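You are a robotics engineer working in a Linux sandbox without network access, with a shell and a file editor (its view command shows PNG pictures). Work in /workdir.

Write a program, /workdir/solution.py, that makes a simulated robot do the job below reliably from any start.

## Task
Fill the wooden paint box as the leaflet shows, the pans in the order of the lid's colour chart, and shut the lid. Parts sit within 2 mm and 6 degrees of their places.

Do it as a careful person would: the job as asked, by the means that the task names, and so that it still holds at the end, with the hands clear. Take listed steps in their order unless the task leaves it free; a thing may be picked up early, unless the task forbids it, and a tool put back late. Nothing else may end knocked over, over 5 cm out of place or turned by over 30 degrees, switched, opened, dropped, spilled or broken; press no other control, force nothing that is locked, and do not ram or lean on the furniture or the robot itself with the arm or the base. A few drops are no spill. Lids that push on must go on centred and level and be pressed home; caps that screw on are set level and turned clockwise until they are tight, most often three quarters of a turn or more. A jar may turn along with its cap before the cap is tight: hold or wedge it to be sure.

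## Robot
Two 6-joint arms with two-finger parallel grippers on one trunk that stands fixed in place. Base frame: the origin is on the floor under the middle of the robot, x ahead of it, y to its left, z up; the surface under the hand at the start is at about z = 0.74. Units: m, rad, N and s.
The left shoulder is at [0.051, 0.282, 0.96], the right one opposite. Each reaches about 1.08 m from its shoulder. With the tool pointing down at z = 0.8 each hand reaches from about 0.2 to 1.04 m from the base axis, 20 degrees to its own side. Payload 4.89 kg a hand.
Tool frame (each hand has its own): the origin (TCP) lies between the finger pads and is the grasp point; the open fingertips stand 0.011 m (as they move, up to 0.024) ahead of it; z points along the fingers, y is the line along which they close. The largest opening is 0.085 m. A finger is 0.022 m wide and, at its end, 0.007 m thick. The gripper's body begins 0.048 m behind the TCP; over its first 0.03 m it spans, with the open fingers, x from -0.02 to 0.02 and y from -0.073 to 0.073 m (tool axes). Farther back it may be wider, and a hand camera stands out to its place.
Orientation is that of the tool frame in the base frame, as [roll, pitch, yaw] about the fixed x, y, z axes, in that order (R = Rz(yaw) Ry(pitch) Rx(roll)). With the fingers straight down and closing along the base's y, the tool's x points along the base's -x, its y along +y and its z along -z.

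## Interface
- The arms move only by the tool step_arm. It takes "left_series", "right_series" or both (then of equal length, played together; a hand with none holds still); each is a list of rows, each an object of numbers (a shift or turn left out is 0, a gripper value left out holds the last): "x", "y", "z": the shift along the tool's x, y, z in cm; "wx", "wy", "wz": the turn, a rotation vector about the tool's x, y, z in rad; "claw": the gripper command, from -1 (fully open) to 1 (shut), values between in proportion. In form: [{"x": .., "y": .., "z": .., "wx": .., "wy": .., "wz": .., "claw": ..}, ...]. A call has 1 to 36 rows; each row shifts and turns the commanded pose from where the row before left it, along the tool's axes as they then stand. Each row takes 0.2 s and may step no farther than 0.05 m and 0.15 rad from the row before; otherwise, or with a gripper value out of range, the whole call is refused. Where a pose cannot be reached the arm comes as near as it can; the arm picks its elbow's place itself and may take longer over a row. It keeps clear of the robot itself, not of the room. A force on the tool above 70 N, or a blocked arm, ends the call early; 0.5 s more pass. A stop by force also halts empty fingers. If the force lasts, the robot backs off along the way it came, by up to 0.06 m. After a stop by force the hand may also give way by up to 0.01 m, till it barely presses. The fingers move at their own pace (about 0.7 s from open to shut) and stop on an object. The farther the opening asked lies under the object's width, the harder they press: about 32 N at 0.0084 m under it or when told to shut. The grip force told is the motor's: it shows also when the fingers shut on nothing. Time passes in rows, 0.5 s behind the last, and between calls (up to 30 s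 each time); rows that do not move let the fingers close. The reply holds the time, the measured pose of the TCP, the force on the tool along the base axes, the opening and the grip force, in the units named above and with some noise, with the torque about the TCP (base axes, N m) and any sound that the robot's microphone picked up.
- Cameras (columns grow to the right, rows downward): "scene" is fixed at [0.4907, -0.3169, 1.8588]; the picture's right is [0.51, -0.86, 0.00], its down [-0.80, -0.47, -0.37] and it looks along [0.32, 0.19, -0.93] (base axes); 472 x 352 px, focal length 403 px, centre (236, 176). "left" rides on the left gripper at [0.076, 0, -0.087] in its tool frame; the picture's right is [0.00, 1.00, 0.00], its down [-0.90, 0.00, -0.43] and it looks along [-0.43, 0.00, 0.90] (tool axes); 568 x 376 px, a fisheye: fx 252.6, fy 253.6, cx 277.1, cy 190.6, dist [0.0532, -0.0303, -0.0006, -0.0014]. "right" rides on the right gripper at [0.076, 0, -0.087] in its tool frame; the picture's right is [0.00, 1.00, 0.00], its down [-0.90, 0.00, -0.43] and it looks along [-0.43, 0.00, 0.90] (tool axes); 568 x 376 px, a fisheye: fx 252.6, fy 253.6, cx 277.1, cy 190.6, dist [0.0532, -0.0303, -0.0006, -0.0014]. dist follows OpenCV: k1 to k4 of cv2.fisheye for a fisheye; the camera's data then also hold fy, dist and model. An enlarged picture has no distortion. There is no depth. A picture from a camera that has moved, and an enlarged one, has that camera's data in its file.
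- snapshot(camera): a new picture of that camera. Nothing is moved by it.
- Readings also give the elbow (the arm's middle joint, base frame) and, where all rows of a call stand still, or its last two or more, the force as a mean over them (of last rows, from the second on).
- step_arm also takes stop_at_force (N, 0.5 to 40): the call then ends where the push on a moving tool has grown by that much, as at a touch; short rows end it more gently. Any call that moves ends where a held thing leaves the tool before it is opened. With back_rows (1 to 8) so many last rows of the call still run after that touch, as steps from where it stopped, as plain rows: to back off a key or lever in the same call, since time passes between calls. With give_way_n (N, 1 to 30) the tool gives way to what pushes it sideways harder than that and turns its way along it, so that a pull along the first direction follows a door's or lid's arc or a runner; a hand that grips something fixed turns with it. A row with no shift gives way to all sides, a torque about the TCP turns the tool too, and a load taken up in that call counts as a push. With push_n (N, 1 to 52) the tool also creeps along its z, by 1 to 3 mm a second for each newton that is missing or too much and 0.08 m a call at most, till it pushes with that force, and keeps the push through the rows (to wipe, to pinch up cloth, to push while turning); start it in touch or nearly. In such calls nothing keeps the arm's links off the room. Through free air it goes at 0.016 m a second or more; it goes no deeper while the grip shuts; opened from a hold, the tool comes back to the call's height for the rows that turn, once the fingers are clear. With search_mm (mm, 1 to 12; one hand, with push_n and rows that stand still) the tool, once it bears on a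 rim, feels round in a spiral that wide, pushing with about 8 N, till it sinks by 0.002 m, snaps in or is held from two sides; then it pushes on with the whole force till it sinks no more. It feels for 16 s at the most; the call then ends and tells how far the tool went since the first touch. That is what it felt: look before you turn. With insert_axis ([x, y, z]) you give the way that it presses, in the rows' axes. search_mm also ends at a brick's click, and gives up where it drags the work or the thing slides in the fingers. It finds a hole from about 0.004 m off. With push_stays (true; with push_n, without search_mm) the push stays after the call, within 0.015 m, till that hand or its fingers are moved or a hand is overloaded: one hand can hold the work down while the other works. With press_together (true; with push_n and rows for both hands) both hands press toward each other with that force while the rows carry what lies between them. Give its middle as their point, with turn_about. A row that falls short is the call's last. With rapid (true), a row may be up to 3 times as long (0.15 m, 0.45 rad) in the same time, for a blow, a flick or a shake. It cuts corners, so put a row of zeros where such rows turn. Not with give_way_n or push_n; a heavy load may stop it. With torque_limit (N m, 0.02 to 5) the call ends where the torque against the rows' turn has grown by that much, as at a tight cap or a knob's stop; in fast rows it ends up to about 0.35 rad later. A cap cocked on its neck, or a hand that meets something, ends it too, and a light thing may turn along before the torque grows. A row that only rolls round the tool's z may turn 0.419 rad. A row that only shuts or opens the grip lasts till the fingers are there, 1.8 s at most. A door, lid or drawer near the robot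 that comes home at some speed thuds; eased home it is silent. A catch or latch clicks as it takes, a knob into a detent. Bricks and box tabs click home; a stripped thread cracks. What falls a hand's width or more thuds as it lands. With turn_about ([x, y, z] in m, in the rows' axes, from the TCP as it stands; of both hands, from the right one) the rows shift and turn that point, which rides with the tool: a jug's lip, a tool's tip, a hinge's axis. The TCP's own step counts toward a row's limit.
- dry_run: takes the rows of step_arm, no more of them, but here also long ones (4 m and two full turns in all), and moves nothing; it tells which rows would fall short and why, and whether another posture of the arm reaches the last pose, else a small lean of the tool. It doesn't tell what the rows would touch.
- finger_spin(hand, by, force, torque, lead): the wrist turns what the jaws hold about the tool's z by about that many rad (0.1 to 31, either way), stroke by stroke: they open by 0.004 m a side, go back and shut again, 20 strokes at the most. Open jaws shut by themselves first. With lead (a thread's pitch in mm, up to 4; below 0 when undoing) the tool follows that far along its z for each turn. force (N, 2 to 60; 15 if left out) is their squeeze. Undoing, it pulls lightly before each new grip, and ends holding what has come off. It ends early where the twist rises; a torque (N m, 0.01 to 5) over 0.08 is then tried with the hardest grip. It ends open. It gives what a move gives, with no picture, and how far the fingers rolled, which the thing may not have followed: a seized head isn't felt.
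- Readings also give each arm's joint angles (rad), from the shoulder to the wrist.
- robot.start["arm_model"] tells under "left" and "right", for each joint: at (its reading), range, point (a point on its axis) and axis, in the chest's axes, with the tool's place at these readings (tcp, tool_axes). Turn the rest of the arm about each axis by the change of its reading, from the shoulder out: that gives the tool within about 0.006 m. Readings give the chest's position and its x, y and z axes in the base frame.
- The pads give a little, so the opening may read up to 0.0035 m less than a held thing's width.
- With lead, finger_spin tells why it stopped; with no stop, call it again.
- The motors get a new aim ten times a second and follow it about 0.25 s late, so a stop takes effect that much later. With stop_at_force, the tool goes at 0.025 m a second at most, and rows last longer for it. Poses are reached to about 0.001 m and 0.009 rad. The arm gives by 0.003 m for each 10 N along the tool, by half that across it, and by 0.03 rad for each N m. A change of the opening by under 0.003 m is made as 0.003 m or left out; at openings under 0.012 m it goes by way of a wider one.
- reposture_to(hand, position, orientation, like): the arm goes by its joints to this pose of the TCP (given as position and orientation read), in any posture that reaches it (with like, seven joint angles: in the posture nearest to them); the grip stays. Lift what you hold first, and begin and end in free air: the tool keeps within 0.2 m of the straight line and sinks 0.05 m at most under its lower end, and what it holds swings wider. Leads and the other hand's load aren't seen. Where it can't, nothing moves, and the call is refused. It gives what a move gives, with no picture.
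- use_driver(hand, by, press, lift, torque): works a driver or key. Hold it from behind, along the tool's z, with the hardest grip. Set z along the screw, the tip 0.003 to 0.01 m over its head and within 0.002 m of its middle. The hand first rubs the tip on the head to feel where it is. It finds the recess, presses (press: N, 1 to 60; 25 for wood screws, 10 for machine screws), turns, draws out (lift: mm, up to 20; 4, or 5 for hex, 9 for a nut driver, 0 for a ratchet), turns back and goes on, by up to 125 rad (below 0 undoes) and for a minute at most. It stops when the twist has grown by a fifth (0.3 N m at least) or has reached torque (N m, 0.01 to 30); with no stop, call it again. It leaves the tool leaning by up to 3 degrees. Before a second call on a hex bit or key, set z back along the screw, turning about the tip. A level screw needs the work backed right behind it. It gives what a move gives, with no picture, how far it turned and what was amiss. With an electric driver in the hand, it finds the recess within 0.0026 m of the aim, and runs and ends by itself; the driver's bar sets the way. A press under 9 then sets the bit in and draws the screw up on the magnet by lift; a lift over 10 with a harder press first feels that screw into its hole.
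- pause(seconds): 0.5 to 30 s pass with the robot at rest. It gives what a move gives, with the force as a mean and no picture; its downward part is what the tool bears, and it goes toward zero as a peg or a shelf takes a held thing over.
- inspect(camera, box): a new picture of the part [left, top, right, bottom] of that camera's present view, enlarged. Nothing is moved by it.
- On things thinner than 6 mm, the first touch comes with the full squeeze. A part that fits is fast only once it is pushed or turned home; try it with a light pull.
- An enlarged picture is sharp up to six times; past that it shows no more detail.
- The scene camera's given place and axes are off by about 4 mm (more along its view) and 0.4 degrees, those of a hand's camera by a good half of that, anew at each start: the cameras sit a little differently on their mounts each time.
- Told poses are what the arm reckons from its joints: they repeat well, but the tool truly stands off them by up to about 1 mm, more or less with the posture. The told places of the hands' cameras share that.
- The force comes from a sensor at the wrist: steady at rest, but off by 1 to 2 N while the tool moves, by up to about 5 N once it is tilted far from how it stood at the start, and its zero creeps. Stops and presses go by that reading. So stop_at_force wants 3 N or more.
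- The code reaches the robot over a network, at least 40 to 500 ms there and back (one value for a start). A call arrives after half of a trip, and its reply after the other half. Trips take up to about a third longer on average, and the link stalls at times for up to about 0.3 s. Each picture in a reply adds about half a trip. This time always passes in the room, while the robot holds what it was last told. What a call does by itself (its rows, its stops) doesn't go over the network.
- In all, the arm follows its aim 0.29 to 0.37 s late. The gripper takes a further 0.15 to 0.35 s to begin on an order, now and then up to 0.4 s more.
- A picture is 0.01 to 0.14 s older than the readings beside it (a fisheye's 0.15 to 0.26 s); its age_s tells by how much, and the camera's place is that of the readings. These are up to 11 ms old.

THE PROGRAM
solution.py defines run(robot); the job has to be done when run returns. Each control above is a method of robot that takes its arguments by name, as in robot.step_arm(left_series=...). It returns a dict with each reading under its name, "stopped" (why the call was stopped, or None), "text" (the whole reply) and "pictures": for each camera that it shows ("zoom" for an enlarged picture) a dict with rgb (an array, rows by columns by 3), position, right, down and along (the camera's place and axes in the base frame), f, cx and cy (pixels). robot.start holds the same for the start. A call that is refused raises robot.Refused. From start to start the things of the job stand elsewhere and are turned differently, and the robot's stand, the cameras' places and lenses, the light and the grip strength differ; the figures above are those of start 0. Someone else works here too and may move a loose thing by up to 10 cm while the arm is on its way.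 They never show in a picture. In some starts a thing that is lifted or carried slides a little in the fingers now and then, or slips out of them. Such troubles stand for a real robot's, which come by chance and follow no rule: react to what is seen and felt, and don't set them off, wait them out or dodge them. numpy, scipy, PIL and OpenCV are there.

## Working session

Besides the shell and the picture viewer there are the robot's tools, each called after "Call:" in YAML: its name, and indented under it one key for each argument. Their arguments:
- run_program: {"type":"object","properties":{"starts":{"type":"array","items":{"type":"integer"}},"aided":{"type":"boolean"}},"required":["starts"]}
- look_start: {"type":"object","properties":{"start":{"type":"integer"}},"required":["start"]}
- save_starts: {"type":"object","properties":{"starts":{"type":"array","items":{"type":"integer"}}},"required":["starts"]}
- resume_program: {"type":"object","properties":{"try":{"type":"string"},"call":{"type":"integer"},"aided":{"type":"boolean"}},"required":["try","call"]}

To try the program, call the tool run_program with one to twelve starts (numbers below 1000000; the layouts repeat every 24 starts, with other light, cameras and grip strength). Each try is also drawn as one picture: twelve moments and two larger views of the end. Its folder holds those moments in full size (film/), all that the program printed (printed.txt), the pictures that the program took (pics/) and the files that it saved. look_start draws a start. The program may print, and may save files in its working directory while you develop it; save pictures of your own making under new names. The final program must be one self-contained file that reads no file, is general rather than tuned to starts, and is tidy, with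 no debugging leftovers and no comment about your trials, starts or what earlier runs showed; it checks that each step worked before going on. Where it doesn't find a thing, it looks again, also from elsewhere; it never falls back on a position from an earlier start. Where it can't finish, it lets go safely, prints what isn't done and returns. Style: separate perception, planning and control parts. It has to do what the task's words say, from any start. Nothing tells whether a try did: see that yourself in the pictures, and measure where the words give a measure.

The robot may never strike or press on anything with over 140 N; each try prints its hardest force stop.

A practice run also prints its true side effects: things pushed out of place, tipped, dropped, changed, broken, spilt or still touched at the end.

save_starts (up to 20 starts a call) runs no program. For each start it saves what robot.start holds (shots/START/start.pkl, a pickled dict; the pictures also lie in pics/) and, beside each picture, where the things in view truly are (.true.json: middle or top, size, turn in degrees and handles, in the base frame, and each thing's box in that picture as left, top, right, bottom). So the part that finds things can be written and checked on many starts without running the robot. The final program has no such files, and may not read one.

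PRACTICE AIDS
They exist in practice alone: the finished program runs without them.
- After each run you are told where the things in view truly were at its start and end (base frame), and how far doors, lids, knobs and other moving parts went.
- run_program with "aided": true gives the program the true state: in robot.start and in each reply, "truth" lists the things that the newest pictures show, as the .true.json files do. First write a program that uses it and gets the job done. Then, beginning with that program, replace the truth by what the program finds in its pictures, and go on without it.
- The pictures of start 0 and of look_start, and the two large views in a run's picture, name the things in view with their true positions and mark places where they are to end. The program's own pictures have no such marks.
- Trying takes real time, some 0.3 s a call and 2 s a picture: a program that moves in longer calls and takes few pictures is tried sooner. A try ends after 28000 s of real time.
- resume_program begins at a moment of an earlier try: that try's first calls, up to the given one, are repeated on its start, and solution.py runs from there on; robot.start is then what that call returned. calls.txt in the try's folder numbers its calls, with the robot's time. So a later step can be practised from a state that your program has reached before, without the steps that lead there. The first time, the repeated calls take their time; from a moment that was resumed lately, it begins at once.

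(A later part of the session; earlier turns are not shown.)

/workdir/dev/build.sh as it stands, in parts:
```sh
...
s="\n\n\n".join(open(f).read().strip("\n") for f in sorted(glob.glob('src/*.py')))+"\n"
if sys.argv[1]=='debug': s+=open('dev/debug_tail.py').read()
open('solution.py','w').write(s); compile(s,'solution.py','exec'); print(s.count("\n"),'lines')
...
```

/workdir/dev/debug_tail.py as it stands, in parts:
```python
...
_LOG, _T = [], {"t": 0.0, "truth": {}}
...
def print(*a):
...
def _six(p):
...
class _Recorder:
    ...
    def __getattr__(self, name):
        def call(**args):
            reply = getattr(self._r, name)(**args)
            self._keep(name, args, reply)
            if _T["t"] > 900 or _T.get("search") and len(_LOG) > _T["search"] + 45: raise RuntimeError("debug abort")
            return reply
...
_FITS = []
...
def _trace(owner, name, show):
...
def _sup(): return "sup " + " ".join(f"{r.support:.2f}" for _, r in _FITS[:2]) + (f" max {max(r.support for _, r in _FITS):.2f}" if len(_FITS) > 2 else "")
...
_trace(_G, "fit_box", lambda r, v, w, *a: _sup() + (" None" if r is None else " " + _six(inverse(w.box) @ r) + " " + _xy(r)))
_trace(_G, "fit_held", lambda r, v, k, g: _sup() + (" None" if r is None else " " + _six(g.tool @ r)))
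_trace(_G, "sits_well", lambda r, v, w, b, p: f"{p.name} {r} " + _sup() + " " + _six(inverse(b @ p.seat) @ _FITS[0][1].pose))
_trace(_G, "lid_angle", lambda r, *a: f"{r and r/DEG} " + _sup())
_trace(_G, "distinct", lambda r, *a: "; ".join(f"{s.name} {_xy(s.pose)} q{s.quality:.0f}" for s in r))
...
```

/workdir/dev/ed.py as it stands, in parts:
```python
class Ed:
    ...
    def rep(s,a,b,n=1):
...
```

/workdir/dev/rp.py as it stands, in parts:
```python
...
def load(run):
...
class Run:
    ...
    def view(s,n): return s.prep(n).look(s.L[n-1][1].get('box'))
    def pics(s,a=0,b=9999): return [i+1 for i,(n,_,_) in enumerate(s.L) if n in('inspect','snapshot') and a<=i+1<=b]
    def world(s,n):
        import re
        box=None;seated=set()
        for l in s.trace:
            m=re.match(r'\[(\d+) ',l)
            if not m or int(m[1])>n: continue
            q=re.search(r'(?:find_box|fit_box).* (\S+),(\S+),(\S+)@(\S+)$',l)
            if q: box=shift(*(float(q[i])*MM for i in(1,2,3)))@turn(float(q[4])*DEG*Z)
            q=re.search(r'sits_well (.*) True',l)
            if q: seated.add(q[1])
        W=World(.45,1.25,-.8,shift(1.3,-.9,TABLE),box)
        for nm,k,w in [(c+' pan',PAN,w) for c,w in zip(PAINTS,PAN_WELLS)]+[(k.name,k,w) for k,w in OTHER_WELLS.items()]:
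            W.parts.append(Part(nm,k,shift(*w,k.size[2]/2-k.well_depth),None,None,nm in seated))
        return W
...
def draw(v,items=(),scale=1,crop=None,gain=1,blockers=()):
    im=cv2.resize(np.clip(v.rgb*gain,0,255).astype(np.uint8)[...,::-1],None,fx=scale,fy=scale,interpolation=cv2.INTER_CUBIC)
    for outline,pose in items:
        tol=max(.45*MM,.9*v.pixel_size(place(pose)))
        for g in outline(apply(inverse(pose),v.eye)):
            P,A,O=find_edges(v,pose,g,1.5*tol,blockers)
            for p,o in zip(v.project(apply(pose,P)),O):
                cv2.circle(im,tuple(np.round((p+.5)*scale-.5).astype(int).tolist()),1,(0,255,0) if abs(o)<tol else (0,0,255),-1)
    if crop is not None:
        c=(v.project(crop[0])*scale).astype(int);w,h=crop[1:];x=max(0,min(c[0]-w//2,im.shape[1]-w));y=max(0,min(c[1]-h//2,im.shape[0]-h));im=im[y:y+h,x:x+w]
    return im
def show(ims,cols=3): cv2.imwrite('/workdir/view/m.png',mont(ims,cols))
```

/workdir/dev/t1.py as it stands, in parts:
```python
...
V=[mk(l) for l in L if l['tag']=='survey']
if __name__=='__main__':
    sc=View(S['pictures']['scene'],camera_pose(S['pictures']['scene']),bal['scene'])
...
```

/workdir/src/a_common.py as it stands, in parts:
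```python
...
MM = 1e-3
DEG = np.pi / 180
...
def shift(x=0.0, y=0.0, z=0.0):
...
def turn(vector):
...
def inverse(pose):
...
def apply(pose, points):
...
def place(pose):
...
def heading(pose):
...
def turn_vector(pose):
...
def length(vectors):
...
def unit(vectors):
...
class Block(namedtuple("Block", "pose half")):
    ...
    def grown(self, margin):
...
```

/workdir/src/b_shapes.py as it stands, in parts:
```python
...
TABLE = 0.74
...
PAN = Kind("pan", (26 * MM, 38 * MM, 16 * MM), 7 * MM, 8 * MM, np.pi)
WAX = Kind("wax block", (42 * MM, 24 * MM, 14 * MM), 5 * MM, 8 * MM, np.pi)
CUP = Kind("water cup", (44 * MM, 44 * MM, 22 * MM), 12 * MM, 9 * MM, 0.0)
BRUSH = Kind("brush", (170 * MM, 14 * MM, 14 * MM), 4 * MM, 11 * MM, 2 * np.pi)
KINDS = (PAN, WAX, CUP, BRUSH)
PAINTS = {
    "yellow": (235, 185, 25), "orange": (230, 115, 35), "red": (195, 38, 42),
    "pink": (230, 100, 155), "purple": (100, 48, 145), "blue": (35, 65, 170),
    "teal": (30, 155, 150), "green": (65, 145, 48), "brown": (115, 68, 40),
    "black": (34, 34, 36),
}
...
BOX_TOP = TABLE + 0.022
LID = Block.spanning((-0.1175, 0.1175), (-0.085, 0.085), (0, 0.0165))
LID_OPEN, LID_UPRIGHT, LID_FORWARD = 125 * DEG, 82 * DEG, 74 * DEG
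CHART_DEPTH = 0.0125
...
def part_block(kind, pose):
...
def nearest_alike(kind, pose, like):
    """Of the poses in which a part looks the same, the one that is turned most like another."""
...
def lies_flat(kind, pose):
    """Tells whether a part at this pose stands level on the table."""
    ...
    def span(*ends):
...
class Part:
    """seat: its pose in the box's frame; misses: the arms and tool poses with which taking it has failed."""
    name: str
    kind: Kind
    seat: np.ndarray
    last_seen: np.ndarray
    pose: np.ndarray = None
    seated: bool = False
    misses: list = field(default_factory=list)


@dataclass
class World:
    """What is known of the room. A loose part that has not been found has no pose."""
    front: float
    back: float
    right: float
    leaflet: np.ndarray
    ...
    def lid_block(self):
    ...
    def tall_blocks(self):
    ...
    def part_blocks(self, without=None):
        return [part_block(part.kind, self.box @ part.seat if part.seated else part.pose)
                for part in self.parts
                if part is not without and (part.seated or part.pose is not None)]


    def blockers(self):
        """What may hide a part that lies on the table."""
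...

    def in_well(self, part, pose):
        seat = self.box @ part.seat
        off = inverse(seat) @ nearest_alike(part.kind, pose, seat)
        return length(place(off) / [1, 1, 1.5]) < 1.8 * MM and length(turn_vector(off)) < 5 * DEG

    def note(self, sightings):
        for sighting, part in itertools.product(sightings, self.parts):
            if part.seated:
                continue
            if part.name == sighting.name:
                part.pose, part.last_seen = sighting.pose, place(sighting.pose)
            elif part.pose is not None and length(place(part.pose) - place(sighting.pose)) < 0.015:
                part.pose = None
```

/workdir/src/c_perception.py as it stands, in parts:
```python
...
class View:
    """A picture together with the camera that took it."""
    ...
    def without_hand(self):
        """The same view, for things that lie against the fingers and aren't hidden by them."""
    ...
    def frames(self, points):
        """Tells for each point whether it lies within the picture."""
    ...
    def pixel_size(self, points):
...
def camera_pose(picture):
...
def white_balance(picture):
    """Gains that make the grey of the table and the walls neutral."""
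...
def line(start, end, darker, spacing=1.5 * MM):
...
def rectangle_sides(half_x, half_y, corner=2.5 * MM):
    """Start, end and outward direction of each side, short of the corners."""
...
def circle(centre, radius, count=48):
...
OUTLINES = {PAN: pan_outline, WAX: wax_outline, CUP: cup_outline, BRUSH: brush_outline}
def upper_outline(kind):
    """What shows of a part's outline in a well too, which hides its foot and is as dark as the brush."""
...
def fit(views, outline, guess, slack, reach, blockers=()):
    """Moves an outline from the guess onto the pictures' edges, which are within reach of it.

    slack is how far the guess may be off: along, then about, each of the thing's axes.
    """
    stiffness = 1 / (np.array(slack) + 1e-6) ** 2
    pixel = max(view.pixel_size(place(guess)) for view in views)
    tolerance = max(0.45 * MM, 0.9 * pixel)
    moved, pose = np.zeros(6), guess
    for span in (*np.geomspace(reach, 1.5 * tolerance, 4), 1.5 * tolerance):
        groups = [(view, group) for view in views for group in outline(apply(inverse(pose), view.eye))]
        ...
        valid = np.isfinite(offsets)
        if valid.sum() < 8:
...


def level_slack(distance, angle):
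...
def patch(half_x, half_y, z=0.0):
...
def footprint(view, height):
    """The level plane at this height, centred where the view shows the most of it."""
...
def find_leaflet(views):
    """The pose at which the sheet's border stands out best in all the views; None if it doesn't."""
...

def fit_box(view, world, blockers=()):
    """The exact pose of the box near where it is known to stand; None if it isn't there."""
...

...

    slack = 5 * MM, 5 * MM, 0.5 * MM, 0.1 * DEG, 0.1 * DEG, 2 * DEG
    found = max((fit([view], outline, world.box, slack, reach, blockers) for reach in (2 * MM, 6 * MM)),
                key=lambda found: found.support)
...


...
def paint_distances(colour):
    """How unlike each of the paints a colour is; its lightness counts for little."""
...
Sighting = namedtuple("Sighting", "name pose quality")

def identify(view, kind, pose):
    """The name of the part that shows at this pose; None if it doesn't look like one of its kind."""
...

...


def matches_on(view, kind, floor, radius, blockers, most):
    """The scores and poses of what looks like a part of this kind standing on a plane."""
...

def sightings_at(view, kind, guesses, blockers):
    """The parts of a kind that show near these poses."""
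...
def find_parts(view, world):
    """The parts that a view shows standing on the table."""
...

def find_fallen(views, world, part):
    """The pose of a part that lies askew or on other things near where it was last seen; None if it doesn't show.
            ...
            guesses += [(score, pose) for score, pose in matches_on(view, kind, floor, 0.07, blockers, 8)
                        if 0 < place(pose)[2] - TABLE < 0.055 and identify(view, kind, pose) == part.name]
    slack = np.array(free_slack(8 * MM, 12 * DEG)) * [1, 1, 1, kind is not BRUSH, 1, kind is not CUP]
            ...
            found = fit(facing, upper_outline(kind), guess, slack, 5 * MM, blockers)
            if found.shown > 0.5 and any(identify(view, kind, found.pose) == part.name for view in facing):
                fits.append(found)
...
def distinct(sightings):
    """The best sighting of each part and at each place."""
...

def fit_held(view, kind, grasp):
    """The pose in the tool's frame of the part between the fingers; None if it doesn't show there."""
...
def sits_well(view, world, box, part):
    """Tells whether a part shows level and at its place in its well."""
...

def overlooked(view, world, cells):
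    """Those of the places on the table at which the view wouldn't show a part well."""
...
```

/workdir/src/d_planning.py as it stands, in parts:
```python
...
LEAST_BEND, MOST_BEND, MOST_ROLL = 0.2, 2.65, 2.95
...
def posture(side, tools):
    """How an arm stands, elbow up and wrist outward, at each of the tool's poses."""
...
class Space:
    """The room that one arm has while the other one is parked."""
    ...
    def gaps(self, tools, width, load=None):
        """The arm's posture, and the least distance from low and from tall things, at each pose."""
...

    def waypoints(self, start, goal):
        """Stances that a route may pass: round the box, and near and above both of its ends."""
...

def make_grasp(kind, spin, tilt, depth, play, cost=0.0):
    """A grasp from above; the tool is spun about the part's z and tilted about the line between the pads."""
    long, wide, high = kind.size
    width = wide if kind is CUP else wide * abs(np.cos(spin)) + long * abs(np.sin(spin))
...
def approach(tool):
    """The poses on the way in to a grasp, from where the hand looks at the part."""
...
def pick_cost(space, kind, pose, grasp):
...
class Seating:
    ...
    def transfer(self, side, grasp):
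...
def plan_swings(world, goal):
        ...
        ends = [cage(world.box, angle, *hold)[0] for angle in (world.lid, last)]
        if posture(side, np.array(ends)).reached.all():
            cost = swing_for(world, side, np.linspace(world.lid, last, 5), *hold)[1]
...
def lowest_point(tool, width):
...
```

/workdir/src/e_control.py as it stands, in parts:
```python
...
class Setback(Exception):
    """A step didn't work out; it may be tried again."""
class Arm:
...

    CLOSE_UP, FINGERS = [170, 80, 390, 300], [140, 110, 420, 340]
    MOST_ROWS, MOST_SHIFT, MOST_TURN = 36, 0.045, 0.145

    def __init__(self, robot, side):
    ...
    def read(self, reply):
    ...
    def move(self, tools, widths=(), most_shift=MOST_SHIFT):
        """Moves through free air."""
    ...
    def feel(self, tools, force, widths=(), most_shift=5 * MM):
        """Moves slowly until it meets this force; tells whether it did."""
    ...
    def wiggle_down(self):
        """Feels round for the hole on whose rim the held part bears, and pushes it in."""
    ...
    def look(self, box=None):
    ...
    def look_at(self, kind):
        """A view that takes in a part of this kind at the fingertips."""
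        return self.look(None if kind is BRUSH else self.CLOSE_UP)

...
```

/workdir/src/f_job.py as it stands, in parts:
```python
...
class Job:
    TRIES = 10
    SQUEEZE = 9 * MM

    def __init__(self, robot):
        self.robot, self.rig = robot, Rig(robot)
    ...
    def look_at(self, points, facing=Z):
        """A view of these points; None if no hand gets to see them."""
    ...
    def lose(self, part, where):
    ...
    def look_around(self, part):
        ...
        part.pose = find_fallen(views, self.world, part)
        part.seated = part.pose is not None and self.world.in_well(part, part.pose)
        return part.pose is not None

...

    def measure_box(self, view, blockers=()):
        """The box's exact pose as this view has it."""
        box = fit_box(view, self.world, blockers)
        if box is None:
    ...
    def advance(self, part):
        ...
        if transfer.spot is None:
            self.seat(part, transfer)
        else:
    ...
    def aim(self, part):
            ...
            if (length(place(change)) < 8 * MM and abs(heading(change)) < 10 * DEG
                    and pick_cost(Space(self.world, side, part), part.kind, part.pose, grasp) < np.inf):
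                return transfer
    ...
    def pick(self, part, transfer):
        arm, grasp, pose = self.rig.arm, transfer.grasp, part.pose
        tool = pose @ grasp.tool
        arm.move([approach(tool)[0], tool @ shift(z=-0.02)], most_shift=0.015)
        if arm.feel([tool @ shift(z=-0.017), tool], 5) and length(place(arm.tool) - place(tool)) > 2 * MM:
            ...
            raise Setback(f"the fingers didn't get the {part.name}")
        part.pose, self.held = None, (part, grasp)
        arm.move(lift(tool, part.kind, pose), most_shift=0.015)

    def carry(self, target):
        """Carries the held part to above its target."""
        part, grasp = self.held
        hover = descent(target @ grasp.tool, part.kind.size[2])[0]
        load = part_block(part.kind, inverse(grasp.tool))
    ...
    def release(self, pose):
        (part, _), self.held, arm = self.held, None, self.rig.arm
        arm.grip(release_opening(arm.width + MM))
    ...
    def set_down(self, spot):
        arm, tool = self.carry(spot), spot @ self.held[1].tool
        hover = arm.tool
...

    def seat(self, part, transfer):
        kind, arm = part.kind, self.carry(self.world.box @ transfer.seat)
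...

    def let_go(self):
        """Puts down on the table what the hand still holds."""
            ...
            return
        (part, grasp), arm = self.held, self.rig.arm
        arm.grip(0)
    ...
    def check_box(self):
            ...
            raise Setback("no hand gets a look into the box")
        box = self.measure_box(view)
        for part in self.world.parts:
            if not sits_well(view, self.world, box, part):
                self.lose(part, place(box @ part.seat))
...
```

View /workdir/view/m.png

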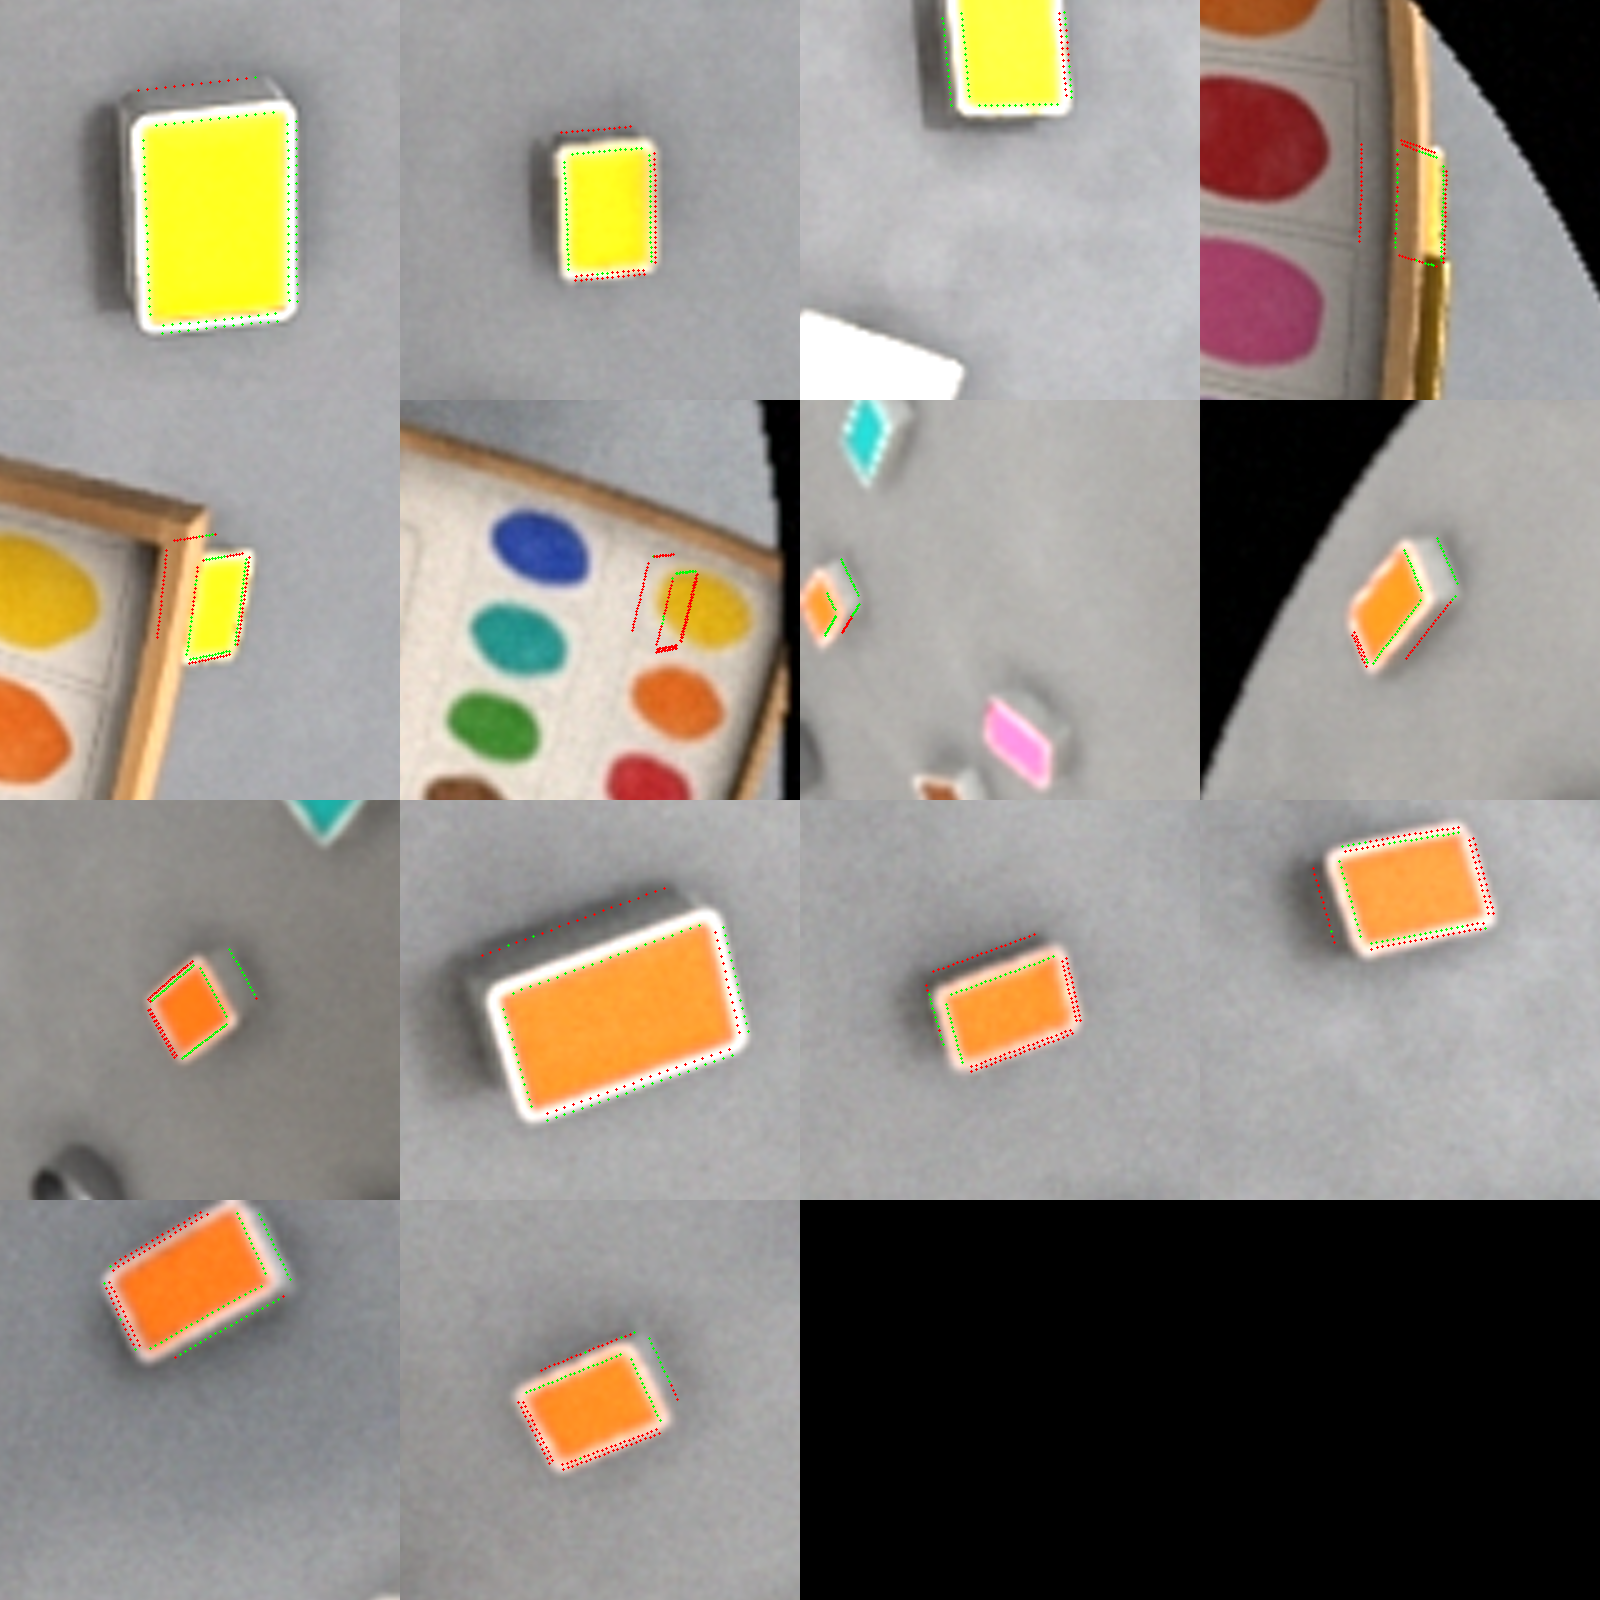

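```bash
cd /workdir && export OMP_NUM_THREADS=1 OPENBLAS_NUM_THREADS=1 && cat dev/lay.py | head -30; cat > dev/t4.py <<'EOF'
"""Survey regression: python3 dev/t4.py RUNS"""
exec(open('/workdir/dev/rp.py').read())
import json,re
def truth(n):
    T={}
    for f in glob.glob(f'/workdir/shots/{n%24}/pics/*.true.json'):
        for t in json.load(open(f))['things']:
            nm=t['name'].replace('large ','').replace('steel ','').replace('white ','').replace('travel ','')
            if 'centre' in t: T[nm]=np.array(t['centre'])
    return T
if __name__=='__main__':
  for run in sys.argv[1:]:
    run=os.path.basename(run)
    R=Run(run);W=R.world(30);T=truth(int(run.split('start')[1]))
    first=[View(p,camera_pose(p),white_balance(p)) for p in R.f.start['pictures'].values()]
    V=[R.view(n) for n in R.pics(1,31) if R.L[n-1][0]=='snapshot'][:12]
    W.leaflet=find_leaflet(first+V)
    S=[s for v in V for s in find_parts(v,W)]
    ok=lambda s:s.name not in T or length(place(s.pose)-T[s.name])<.008
    D=distinct(S);names=[p.name for p in W.parts]
    cnt={n:sum(s.name==n and ok(s) for s in S) for n in names}
    good={n:max([s.quality for s in S if s.name==n and ok(s)],default=1) for n in names}
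    bad=sorted([(round(s.quality/good[s.name],2),s.name,[k for k in T if length(place(s.pose)-T[k])<.02]) for s in S if not ok(s)],reverse=True)
    print(run,'MISS',[n for n in names if not any(s.name==n and ok(s) for s in D)],'counts',list(cnt.values()),'false',len(bad),[(float(a),b,c) for a,b,c in bad[:3]])
EOF
sed -i 's/tolerance = max(0.45 \* MM, 0.9 \* pixel)/tolerance = max(0.45 * MM, 1.4 * pixel)/' src/c_perception.py; sed -i 's/tol=max(.45\*MM,.9\*/tol=max(.45*MM,1.4*/' dev/rp.py
(python3 dev/t4.py runs/010_* > /tmp/b1.txt 2>&1 &  python3 dev/t4.py runs/011_* > /tmp/b2.txt 2>&1; wait); cat /tmp/b1.txt /tmp/b2.txt | sed 's/np.int64//g'
```

```text
import json
LEAF={0:(1.0,-.42,0)}
def layout(i):
    T={}
    for c in ['scene','left','right']:
        for t in json.load(open(f'/workdir/shots/{i}/pics/000_{c}.true.json'))['things']: T[t['name']]=t
    return T
def make_world(i):
    import pickle,os
    T=layout(i);b=T['wooden paint box'];box=shift(*b['centre'][:2],BOX_TOP)@turn(b['yaw']*DEG*Z)
    f=f'/workdir/dev/room{i}.pkl'
    if not os.path.exists(f):
        S=pickle.load(open(f'/workdir/shots/{i}/start.pkl','rb'))
        V=[View(p,camera_pose(p),white_balance(p)) for p in S['pictures'].values()]
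        pickle.dump((table_borders(V[:1]),find_leaflet(V)),open(f,'wb'))
    bo,lf=pickle.load(open(f,'rb'))
    W=World(0.47,place(lf)[0]+.23,place(lf)[1]-.21-.1,lf,box)
    names=[(n+' pan',PAN,w) for n,w in zip(PAINTS,PAN_WELLS)]+[(k.name,k,w) for k,w in OTHER_WELLS.items()]
    for n,k,w in names:
        t=[t for m,t in T.items() if m.endswith(n)];p=None
        if t:
            t=t[0];yaw=t['yaw'] if k is not BRUSH else -88
            p=shift(*t['centre'][:2],TABLE+k.size[2]/2)@turn(yaw*DEG*Z)
        W.parts.append(Part(n,k,shift(*w,k.size[2]/2-k.well_depth),None,p))
    return W
010_start2 MISS [] counts [(4), (4), (6), (7), (2), (4), (5), (6), (3), (6), (2), (3), (4)] false 11 [(0.53, 'water cup', ['water cup']), (0.51, 'wax block', []), (0.49, 'wax block', [])]
010_start5 MISS [] counts [(4), (3), (3), (3), (4), (2), (3), (6), (4), (1), (2), (5), (6)] false 10 [(0.7, 'water cup', []), (0.66, 'water cup', []), (0.62, 'water cup', [])]
010_start6 MISS [] counts [(2), (3), (5), (4), (7), (7), (5), (6), (2), (3), (2), (1), (6)] false 27 [(0.68, 'brush', []), (0.59, 'water cup', ['water cup']), (0.51, 'water cup', [])]
010_start9 MISS [] counts [(5), (4), (4), (3), (5), (5), (5), (5), (4), (4), (3), (5), (8)] false 12 [(0.59, 'water cup', []), (0.52, 'water cup', ['water cup']), (0.49, 'brown pan', ['brown pan'])]
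011_start0 MISS [] counts [(2), (6), (5), (6), (7), (4), (6), (4), (4), (3), (4), (4), (8)] false 16 [(0.69, 'water cup', ['water cup']), (0.61, 'wax block', ['water cup']), (0.54, 'water cup', ['water cup'])]
011_start1 MISS [] counts [(6), (4), (2), (3), (4), (6), (3), (4), (4), (4), (6), (4), (5)] false 10 [(0.73, 'water cup', []), (0.59, 'water cup', ['water cup']), (0.58, 'water cup', ['water cup'])]
011_start3 MISS [] counts [(2), (4), (2), (3), (3), (2), (4), (4), (5), (4), (2), (6), (7)] false 12 [(0.75, 'water cup', []), (0.56, 'wax block', ['water cup']), (0.53, 'water cup', [])]
011_start4 MISS [] counts [(2), (4), (4), (4), (5), (4), (2), (2), (3), (6), (6), (4), (5)] false 26 [(0.69, 'brush', []), (0.65, 'brush', []), (0.65, 'brush', [])]
```

```bash
cd /workdir && export OMP_NUM_THREADS=1 OPENBLAS_NUM_THREADS=1 && cat > /tmp/v.py <<'EOF'
import sys
A=sys.argv[1:]
exec(open('dev/t4.py').read().split("if __name__")[0])
out=[]
for run in A[1:]:
    run=os.path.basename(run)
    R=Run(run);W=R.world(30);T=truth(int(run.split('start')[1]))
    first=[View(p,camera_pose(p),white_balance(p)) for p in R.f.start['pictures'].values()]
    N=[n for n in R.pics(1,31) if R.L[n-1][0]=='snapshot'][:12]
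    V=[R.view(n) for n in N]
    W.leaflet=find_leaflet(first+V)
    for n,v in zip(N,V):
        floor, radius, bl = footprint(v, TABLE), min(0.3, 1.1 * (v.eye[2] - TABLE)), W.blockers()
        for k in KINDS:
            for sc,g in matches_on(v,k,floor,radius,bl,14 if k is PAN else 8):
                f=fit([v], OUTLINES[k], g, level_slack(4 * MM, 8 * DEG * (k is not CUP)), 2.5 * MM, bl)
                if f.support<.45 or f.shown<.5: continue
                nm=identify(v,k,f.pose)
                if not nm or nm not in T: continue
                out.append((k.name,length(place(f.pose)-T[nm]),sc,f.support,f.shown,v.pixel_size(place(f.pose))/MM,unit(v.eye-place(f.pose))[2],run,n,f.pose))
pickle.dump(out,open(A[0],'wb'))
EOF
(python3 /tmp/v.py /tmp/s1.pkl runs/010_* &  python3 /tmp/v.py /tmp/s2.pkl runs/011_* ; wait); cat > /tmp/w.py <<'EOF'
import pickle,numpy as np,cv2
O=pickle.load(open('/tmp/s1.pkl','rb'))+pickle.load(open('/tmp/s2.pkl','rb'))
ims=[]
for k in ('pan','wax block','water cup','brush'):
    im=np.full((420,420,3),255,np.uint8);cv2.putText(im,k+' x:score y:support',(5,410),0,.6,(0,0,0))
    for g in np.arange(.3,1.01,.1):
        p=int((g-.25)*520);cv2.line(im,(p,0),(p,420),(220,220,220));cv2.line(im,(0,410-p),(420,410-p),(220,220,220));cv2.putText(im,f'{g:.1f}',(0,410-p),0,.4,(0,0,0));cv2.putText(im,f'{g:.1f}',(p-10,380),0,.4,(0,0,0))
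    for o in O:
        if o[0]==k:
            good=o[5]<1.8 and o[6]>.55
            cv2.circle(im,(int((o[2]-.25)*520),410-int((o[3]-.25)*520)),4 if good else 2,(0,160,0) if o[1]<.008 else (0,0,255),-1 if o[4]>.9 else 1)
    ims.append(im)
cv2.imwrite('/workdir/view/m.png',np.hstack(ims))
EOF
python3 /tmp/w.py
```

```text
(no output)
```

View /workdir/view/m.png

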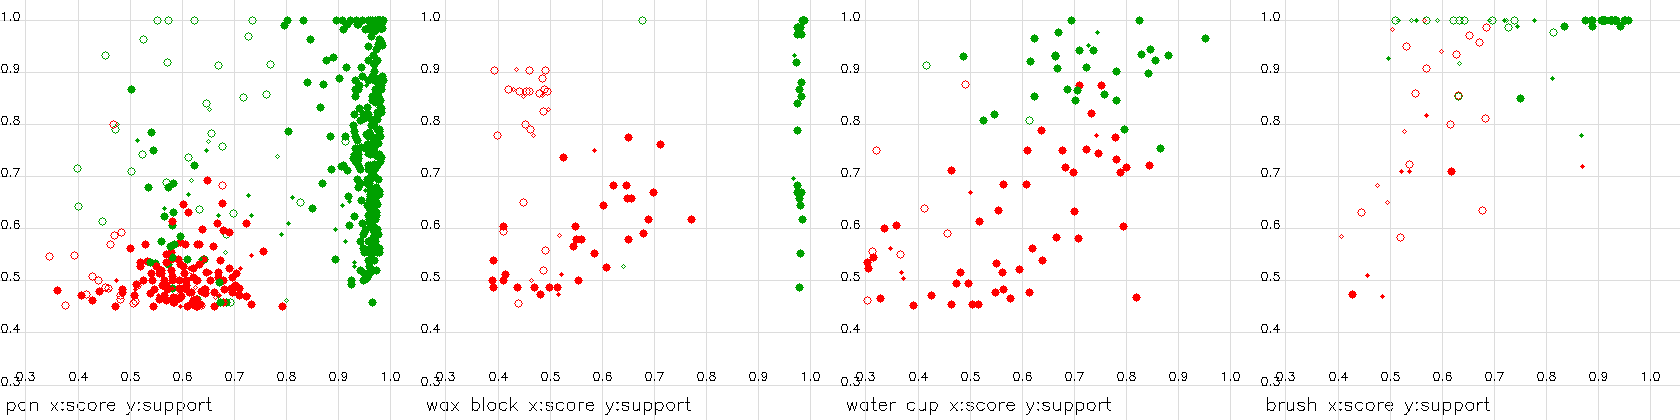

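```bash
cd /workdir && export OMP_NUM_THREADS=1 OPENBLAS_NUM_THREADS=1 && cat > /tmp/w.py <<'EOF'
exec(open('dev/rp.py').read())
O=pickle.load(open('/tmp/s1.pkl','rb'))+pickle.load(open('/tmp/s2.pkl','rb'))
ims=[];RS={}
for o in O:
    if o[0]=='water cup' and o[3]>.72 and o[1]>.008:
        print(np.array(o[1:7],float),o[7:9])
        R=RS.setdefault(o[7],None) or Run(o[7]);RS[o[7]]=R
        ims.append(draw(R.view(o[8]),[(cup_outline,o[9])],4,(place(o[9]),260,260),1.3))
show(ims,7)
EOF
python3 /tmp/w.py
```

```text
[0.021 0.779 0.775 1.    1.637 0.761] ('010_start5', 13)
[0.029 0.743 0.779 1.    1.861 0.686] ('010_start5', 15)
[0.017 0.846 0.722 1.    1.489 0.849] ('010_start5', 21)
[0.021 0.638 0.789 1.    1.577 0.819] ('010_start5', 29)
[0.021 0.491 0.877 0.648 1.674 0.781] ('010_start6', 19)
[0.02  0.32  0.75  0.584 1.662 0.785] ('010_start6', 29)
[0.02  0.611 0.75  1.    1.705 0.754] ('010_start9', 19)
[0.015 0.782 0.733 1.    1.544 0.84 ] ('011_start0', 15)
[0.015 0.735 0.822 1.    1.514 0.836] ('011_start0', 29)
[0.016 0.748 0.744 1.    1.504 0.863] ('011_start1', 19)
[0.018 0.725 0.753 1.    1.583 0.8  ] ('011_start1', 27)
[0.023 0.753 0.875 1.    1.774 0.732] ('011_start1', 29)
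[0.022 0.711 0.875 1.    1.731 0.742] ('011_start3', 15)
[0.022 0.678 0.75  1.    1.698 0.752] ('011_start4', 29)
```

View /workdir/view/m.png

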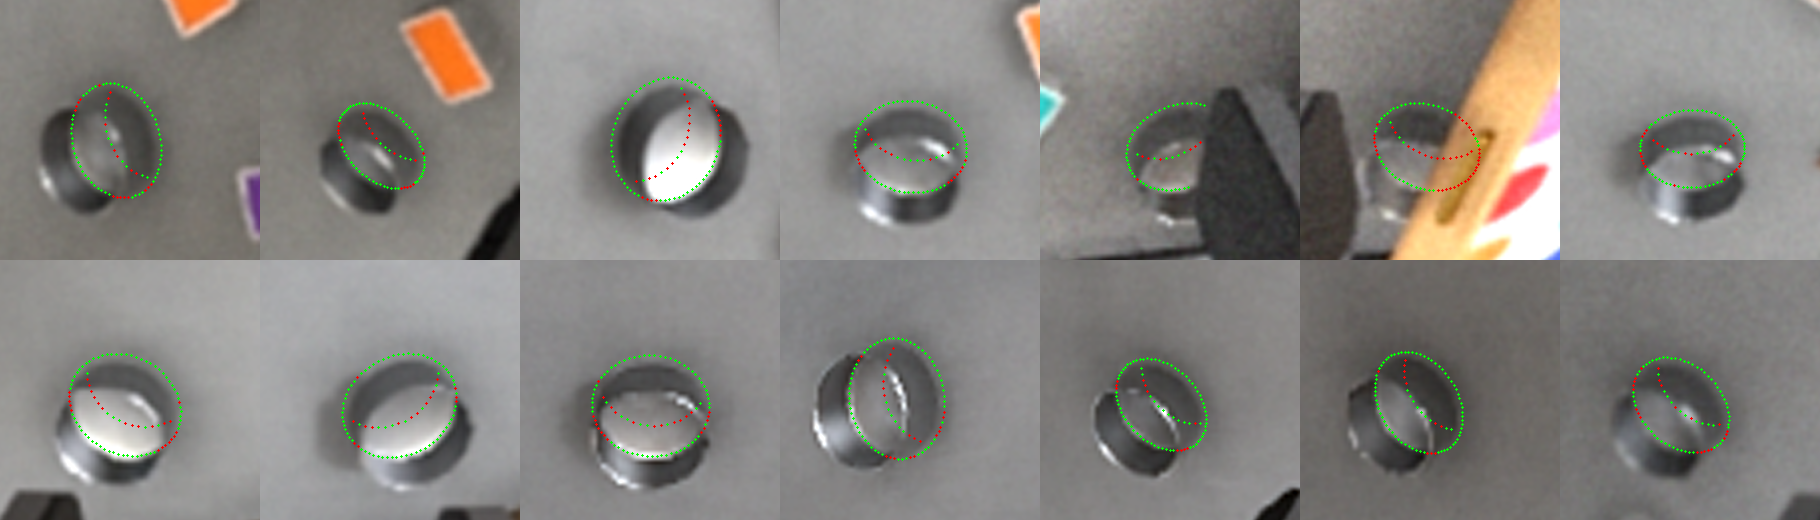

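```bash
cd /workdir && export OMP_NUM_THREADS=1 OPENBLAS_NUM_THREADS=1 && cat > /tmp/e2.py <<'EOF'
import sys; sys.path.insert(0,'dev')
from ed import Ed
with Ed('src/c_perception.py') as e:
    e.rep('''def fit_box(view, world, blockers=()):''','''def fit_box(views, world, blockers=()):''')
    e.rep('''fit([view], outline, world.box, slack, reach, blockers)''','''fit(views, outline, world.box, slack, reach, blockers)''')
    e.span('def identify(view, kind, pose):','def matches_on(','''def identify(views, kind, pose):
    """The name of the part that shows at this pose; None if it doesn't look like one of its kind."""
    def colour(points):
        points = apply(pose, points)
        return max(views, key=lambda view: view.frames(points).sum()).colour(points)

    def border(outward, z):
        sides = rectangle_sides(half_x + outward, half_y + outward)
        return np.vstack([line(a, b, out)[0] for a, b, out in sides]) + z * Z

    half_x, half_y, top = np.array(kind.size) / 2
    ground = colour(border(0.012, 0))
    if kind is PAN:
        white, paint = colour(border(-0.7 * MM, top)), colour(patch(7 * MM, 12 * MM, top))
        distances = paint_distances(paint * 215 / max(white.max(), 1.8 * ground.min(), 1))
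        if distances.min() < 0.16 and white.min() > 0.45 * white.max() and white.min() > 0.7 * ground.min():
            return list(PAINTS)[distances.argmin()] + " pan"
    elif kind is WAX:
        face = colour(patch(15 * MM, 7 * MM, top))
        if face.min() > 0.75 * face.max() and face.min() > 1.3 * ground.min():
            return kind.name
    elif kind is CUP:
        inside = colour(patch(13 * MM, 13 * MM, top))
        if inside.min() > 0.65 * inside.max() and inside.max() > 0.45 * ground.max():
            return kind.name
    else:
        handle, ferrule, hair = (colour(patch(half, 2 * MM, 4 * MM) + x * X)
                                 for x, half in ((0, 0.025), (0.046, 0.008), (0.067, 0.004)))
        if hair[0] > 1.6 * hair[2] and ferrule.min() > 1.3 * handle.min() and handle[0] < 1.3 * handle[2] + 6:
            return kind.name
    return None


''')
    e.span('def sightings_at(','def find_fallen(','''def sightings_at(views, kind, guesses, blockers, least_support):
    """The parts of a kind that show near these poses."""
    slack = level_slack(4 * MM, 8 * DEG * (kind is not CUP))
    for guess in guesses:
        outline = OUTLINES[kind] if lies_flat(kind, guess) else upper_outline(kind)
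        found = fit(views, outline, guess, slack, 2.5 * MM, blockers)
        name = identify(views, kind, found.pose) if found.support > least_support and found.shown > 0.4 else None
        if name:
            quality = found.support ** 2 * found.shown / (views[0].pixel_size(place(found.pose)) + MM)
            yield Sighting(name, found.pose, quality)


def find_parts(view, world):
    """The parts that a view shows standing on the table. The shiny cup matches poorly but fits well."""
    floor, radius, blockers = footprint(view, TABLE), min(0.3, 1.1 * (view.eye[2] - TABLE)), world.blockers()
    for kind in KINDS:
        least_score, least_support = (0.5, 0.75) if kind is CUP else (0.79, 0.45)
        matches = matches_on(view, kind, floor, radius, blockers, 14 if kind is PAN else 8)
        guesses = [pose for score, pose in matches if score > least_score]
        yield from sightings_at([view], kind, guesses, blockers, least_support)


def find_again(views, world, part):
    """The exact pose of a part that lies about where it was; None if it doesn't."""
    kind, blockers = part.kind, world.tall_blocks()
    floor = part.pose @ shift(z=-kind.size[2] / 2)
    guesses = [pose for view in views for _, pose in matches_on(view, kind, floor, 0.035, blockers, 5)]
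    for sighting in distinct(sightings_at(views, kind, [part.pose] + guesses, blockers, 0.55)):
        if sighting.name == part.name:
            return nearest_alike(kind, sighting.pose, part.pose)
    return None


''')
    e.rep("identify(view, kind, pose) == part.name]","identify([view], kind, pose) == part.name]")
    e.rep("any(identify(view, kind, found.pose) == part.name for","any(identify([view], kind, found.pose) == part.name for")
    e.span('def fit_held(','def overlooked(','''def fit_held(views, kind, expected):
    """The pose in the tool's frame of the held part, which may have slid down; None if it doesn't show."""
    def fit_from(slide):
        found = fit(bare, OUTLINES[kind], tool @ expected @ shift(z=-slide), slack, 2.5 * MM)
        return found._replace(support=found.support - 10 * slide)

    bare, tool = [view.without_hand() for view in views], views[0].tool
    slack = 0.1 * MM, 0.1 * MM, 3 * MM, 0, 0.5 * DEG, 2 * DEG * (kind is not CUP)
    best = max(map(fit_from, (0, 3 * MM, 6 * MM)), key=lambda found: found.support)
    return inverse(tool) @ best.pose if best.support > 0.4 else None


def fit_seated(views, world, box, part):
    """The pose in the box's frame of a part that lies level in or near its well; None if it doesn't show so."""
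    blockers = [world.lid_block(), *(block.grown(-MM) for block in world.part_blocks(part))]
    slack = level_slack(3 * MM, 4 * DEG * (part.kind is not CUP))
    found = fit(views, upper_outline(part.kind), box @ part.seat, slack, 2.5 * MM, blockers)
    return inverse(box) @ found.pose if found.support > 0.55 else None


''')
with Ed('src/b_shapes.py') as e:
    e.span('    def in_well(','    def note(','')
    e.rep('''    misses: list = field(default_factory=list)
''','''    misses: list = field(default_factory=list)

    def sits(self, pose, tolerance):
        """Tells whether a pose in the box's frame, if there is one, is as good as the part's seat."""
        if pose is None:
            return False
        off = inverse(self.seat) @ nearest_alike(self.kind, pose, self.seat)
        return length(place(off) / [1, 1, 1.5]) < tolerance and length(turn_vector(off)) < 5 * DEG
''')
    e.rep('''is not None)]


    def blockers''','''is not None)]

    def blockers''')
with Ed('src/d_planning.py') as e:
    e.rep('''    def waypoints(self, start, goal):''','''    def just_allows(self, tools, width):
        """Tells whether the arm can take these poses, if with less room to spare than a plan leaves."""
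        arm, low, tall = self.gaps(np.array(tools), width)
        return arm.bend.min() > LEAST_BEND / 2 and low.min() > -0.5 * MM and tall.min() > MM

    def waypoints(self, start, goal):''')
    e.rep('''

def make_grasp(''','''

class Hold(namedtuple("Hold", "part grasp pose eye tool")):
    """A part in the fingers: its pose as it was seen from the eye, and the tool's as they shut on it."""

    def in_hand(self, rise=0.0):
        """The part's pose in the tool's frame, if things show to this arm so much higher than they are."""
        sight = self.eye - place(self.pose)
        off = inverse(self.tool) @ shift(*sight * rise / sight[2]) @ self.pose @ self.grasp.tool
        return shift(*place(off) * [1, 0, 1]) @ turn(turn_vector(off) * Y) @ inverse(self.grasp.tool)


def make_grasp(''')
    e.rep('''        if posture(side, np.array(ends)).reached.all():''','''        if last <= max(goal, LID_SINKING) and posture(side, np.array(ends)).reached.all():''')
with Ed('src/b_shapes.py') as e:
    e.rep("LID_OPEN, LID_UPRIGHT, LID_FORWARD = 125 * DEG, 82 * DEG, 74 * DEG","LID_OPEN, LID_UPRIGHT, LID_FORWARD, LID_SINKING = 125 * DEG, 82 * DEG, 74 * DEG, 50 * DEG")
with Ed('src/e_control.py') as e:
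    e.rep('''    CLOSE_UP, FINGERS = [170, 80, 390, 300], [140, 110, 420, 340]
''','''    CLOSE_UP, FINGERS = [170, 80, 390, 300], [140, 110, 420, 340]
    BOTH_ENDS = [180, 0, 380, 200], [180, 160, 380, 360]
''')
    e.rep('''        """A view that takes in a part of this kind at the fingertips."""
        return self.look(None if kind is BRUSH else self.CLOSE_UP)''','''        """Enlarged views that take in a part of this kind at the fingertips."""
        return [self.look(box) for box in (self.BOTH_ENDS if kind is BRUSH else [self.CLOSE_UP])]''')
with Ed('src/f_job.py') as e:
    e.rep('''        part.seated = part.pose is not None and self.world.in_well(part, part.pose)
''','''        part.seated = part.pose is not None and part.sits(inverse(self.world.box) @ part.pose, self.WELL_SEATED)
''')
    e.rep("    SQUEEZE = 9 * MM\n","    SQUEEZE = 9 * MM\n    WELL_SEATED, STILL_SEATED = 1.7 * MM, 3 * MM\n")
    e.rep('''    def measure_box(self, view, blockers=()):
        """The box's exact pose as this view has it."""
        box = fit_box(view, self.world, blockers)''','''    def measure_box(self, views, blockers=()):
        """The box's exact pose as these views have it."""
        box = fit_box(views, self.world, blockers)''')
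    e.rep('''                    and pick_cost(Space(self.world, side, part), part.kind, part.pose, grasp) < np.inf):''',
          '''                    and Space(self.world, side, part).just_allows(approach(part.pose @ grasp.tool), grasp.opening)):''')
    e.rep('''        tool = pose @ grasp.tool
        arm.move([approach''','''        tool, eye = pose @ grasp.tool, place(arm.tool @ arm.mount)
        arm.move([approach''')
    e.rep("None, (part, grasp)\n","None, Hold(part, grasp, pose, eye, arm.tool)\n")
    e.rep("        part, grasp = self.held\n","        part, grasp = self.held[:2]\n")
    e.rep("(part, _), self.held, arm = self.held, None, self.rig.arm","part, self.held, arm = self.held.part, None, self.rig.arm")
    e.rep("self.held[1].tool","self.held.grasp.tool")
    e.rep("(part, grasp), arm = self.held, self.rig.arm","(part, grasp), arm = self.held[:2], self.rig.arm")
    e.span("    def seat(self, part, transfer):","    def let_go(",'''    def insert(self, seat):
        """Lowers the held part from above its well into it; tells whether it went in."""
        arm, kind = self.rig.arm, self.held.part.kind
        views, hover = arm.look_at(kind), arm.tool
        box = self.measure_box(views, [part_block(kind, hover @ self.held.in_hand()).grown(2 * MM)])
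        held = fit_held(views, kind, self.held.in_hand(place(box)[2] - BOX_TOP))
        if held is None:
            raise Setback(f"the {self.held.part.name} doesn't show between the fingers")
        home, mouth = (box @ shift(z=up) @ seat @ inverse(held) for up in (0, kind.well_depth))
        home = shift(z=max(place(box)[2] + 0.5 * MM - lowest_point(home, arm.width), -0.5 * MM)) @ home
        arm.move([shift(z=0.012) @ mouth, shift(z=4 * MM) @ mouth], most_shift=8 * MM)
        arm.feel([shift(z=3 * MM) @ mouth, home], 8, most_shift=2 * MM)
        if place(arm.tool)[2] > place(home)[2] + 1.6 * MM:
            arm.wiggle_down()
        if place(arm.tool)[2] < place(home)[2] + 2.5 * MM:
            return True
        arm.move([shift(z=0.01) @ arm.tool, shift(z=3 * MM) @ hover], most_shift=0.012)
        return False

    def seat(self, part, seat):
        arm = self.carry(self.world.box @ seat)
        if not any(self.insert(seat) for _ in range(2)):
            raise Setback(f"the {part.name} doesn't go into its well")
        self.release(self.world.box @ seat)
        views = arm.look_at(part.kind)
        pose = fit_seated(views, self.world, self.measure_box(views), part)
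        part.seated = part.sits(pose, self.WELL_SEATED)
        if pose is None:
            self.lose(part, place(part.pose))
        if not part.seated:
            raise Setback(f"the {part.name} doesn't sit well")

''')
    e.rep("self.seat(part, transfer)","self.seat(part, transfer.seat)")
    e.rep('''        box = self.measure_box(view)
        for part in self.world.parts:
            if not sits_well(view, self.world, box, part):''','''        box = self.measure_box([view])
        for part in self.world.parts:
            if not part.sits(fit_seated([view], self.world, box, part), self.STILL_SEATED):''')
with Ed('dev/debug_tail.py') as e:
    e.rep('''lambda r, v, k, g: _sup() + (" None" if r is None else " " + _six(g.tool @ r)))''','''lambda r, v, k, g: _sup() + (" None" if r is None else " " + _six(inverse(g) @ r)))''')
    e.span('_trace(_G, "sits_well"','_trace(_G, "lid_angle"','''def _true(p):
    T = _T["truth"]; t = [t for n, t in T.items() if n.endswith(p.name)]; b = T.get("wooden paint box")
    if not t or not b: return ""
    return " true " + str(np.round((apply(inverse(shift(*b["centre"][:2], BOX_TOP) @ turn(heading(_T["box"]) * Z)), t[0]["centre"]) - place(p.seat)) / MM, 1))
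_trace(_G, "fit_seated", lambda r, v, w, b, p: _T.update(box=b) or f"{p.name} {r is not None} " + _sup() + " " + _six(inverse(b @ p.seat) @ _FITS[0][1].pose) + _true(p))
''')
    e.rep('> 900 or','> 1300 or')
with Ed('dev/rp.py') as e:
    e.rep("r'sits_well (.*) True'","r'(?:sits_well|fit_seated) (.*) True'")
EOF
python3 /tmp/e2.py && dev/build.sh debug && (python3 dev/t4.py runs/010_* > /tmp/b1.txt 2>&1 &  python3 dev/t4.py runs/011_* > /tmp/b2.txt 2>&1; wait); cat /tmp/b1.txt /tmp/b2.txt | sed 's/np.int64//g'
```

```text
2001 lines
010_start2 MISS [] counts [(3), (4), (4), (6), (2), (4), (5), (4), (2), (4), (2), (3), (4)] false 1 [(0.4, 'brush', ['brush'])]
010_start5 MISS [] counts [(4), (6), (2), (4), (4), (4), (4), (4), (5), (2), (2), (5), (1)] false 3 [(0.7, 'water cup', []), (0.66, 'water cup', []), (0.62, 'water cup', [])]
010_start6 MISS [] counts [(4), (3), (6), (4), (4), (7), (3), (6), (2), (3), (2), (1), (3)] false 0 []
010_start9 MISS [] counts [(2), (3), (4), (3), (5), (4), (5), (3), (3), (2), (4), (4), (4)] false 1 [(0.23, 'black pan', ['water cup'])]
011_start0 MISS [] counts [(2), (6), (4), (6), (5), (3), (6), (4), (3), (2), (4), (4), (5)] false 1 [(0.69, 'water cup', ['water cup'])]
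011_start1 MISS [] counts [(6), (4), (1), (3), (4), (6), (3), (3), (3), (4), (6), (4), (4)] false 2 [(0.73, 'water cup', []), (0.58, 'water cup', ['water cup'])]
011_start3 MISS [] counts [(1), (4), (2), (3), (3), (2), (4), (1), (5), (2), (2), (6), (4)] false 1 [(0.75, 'water cup', [])]
011_start4 MISS [] counts [(2), (4), (4), (6), (4), (4), (2), (2), (5), (5), (5), (4), (3)] false 1 [(0.27, 'wax block', ['yellow pan'])]
```

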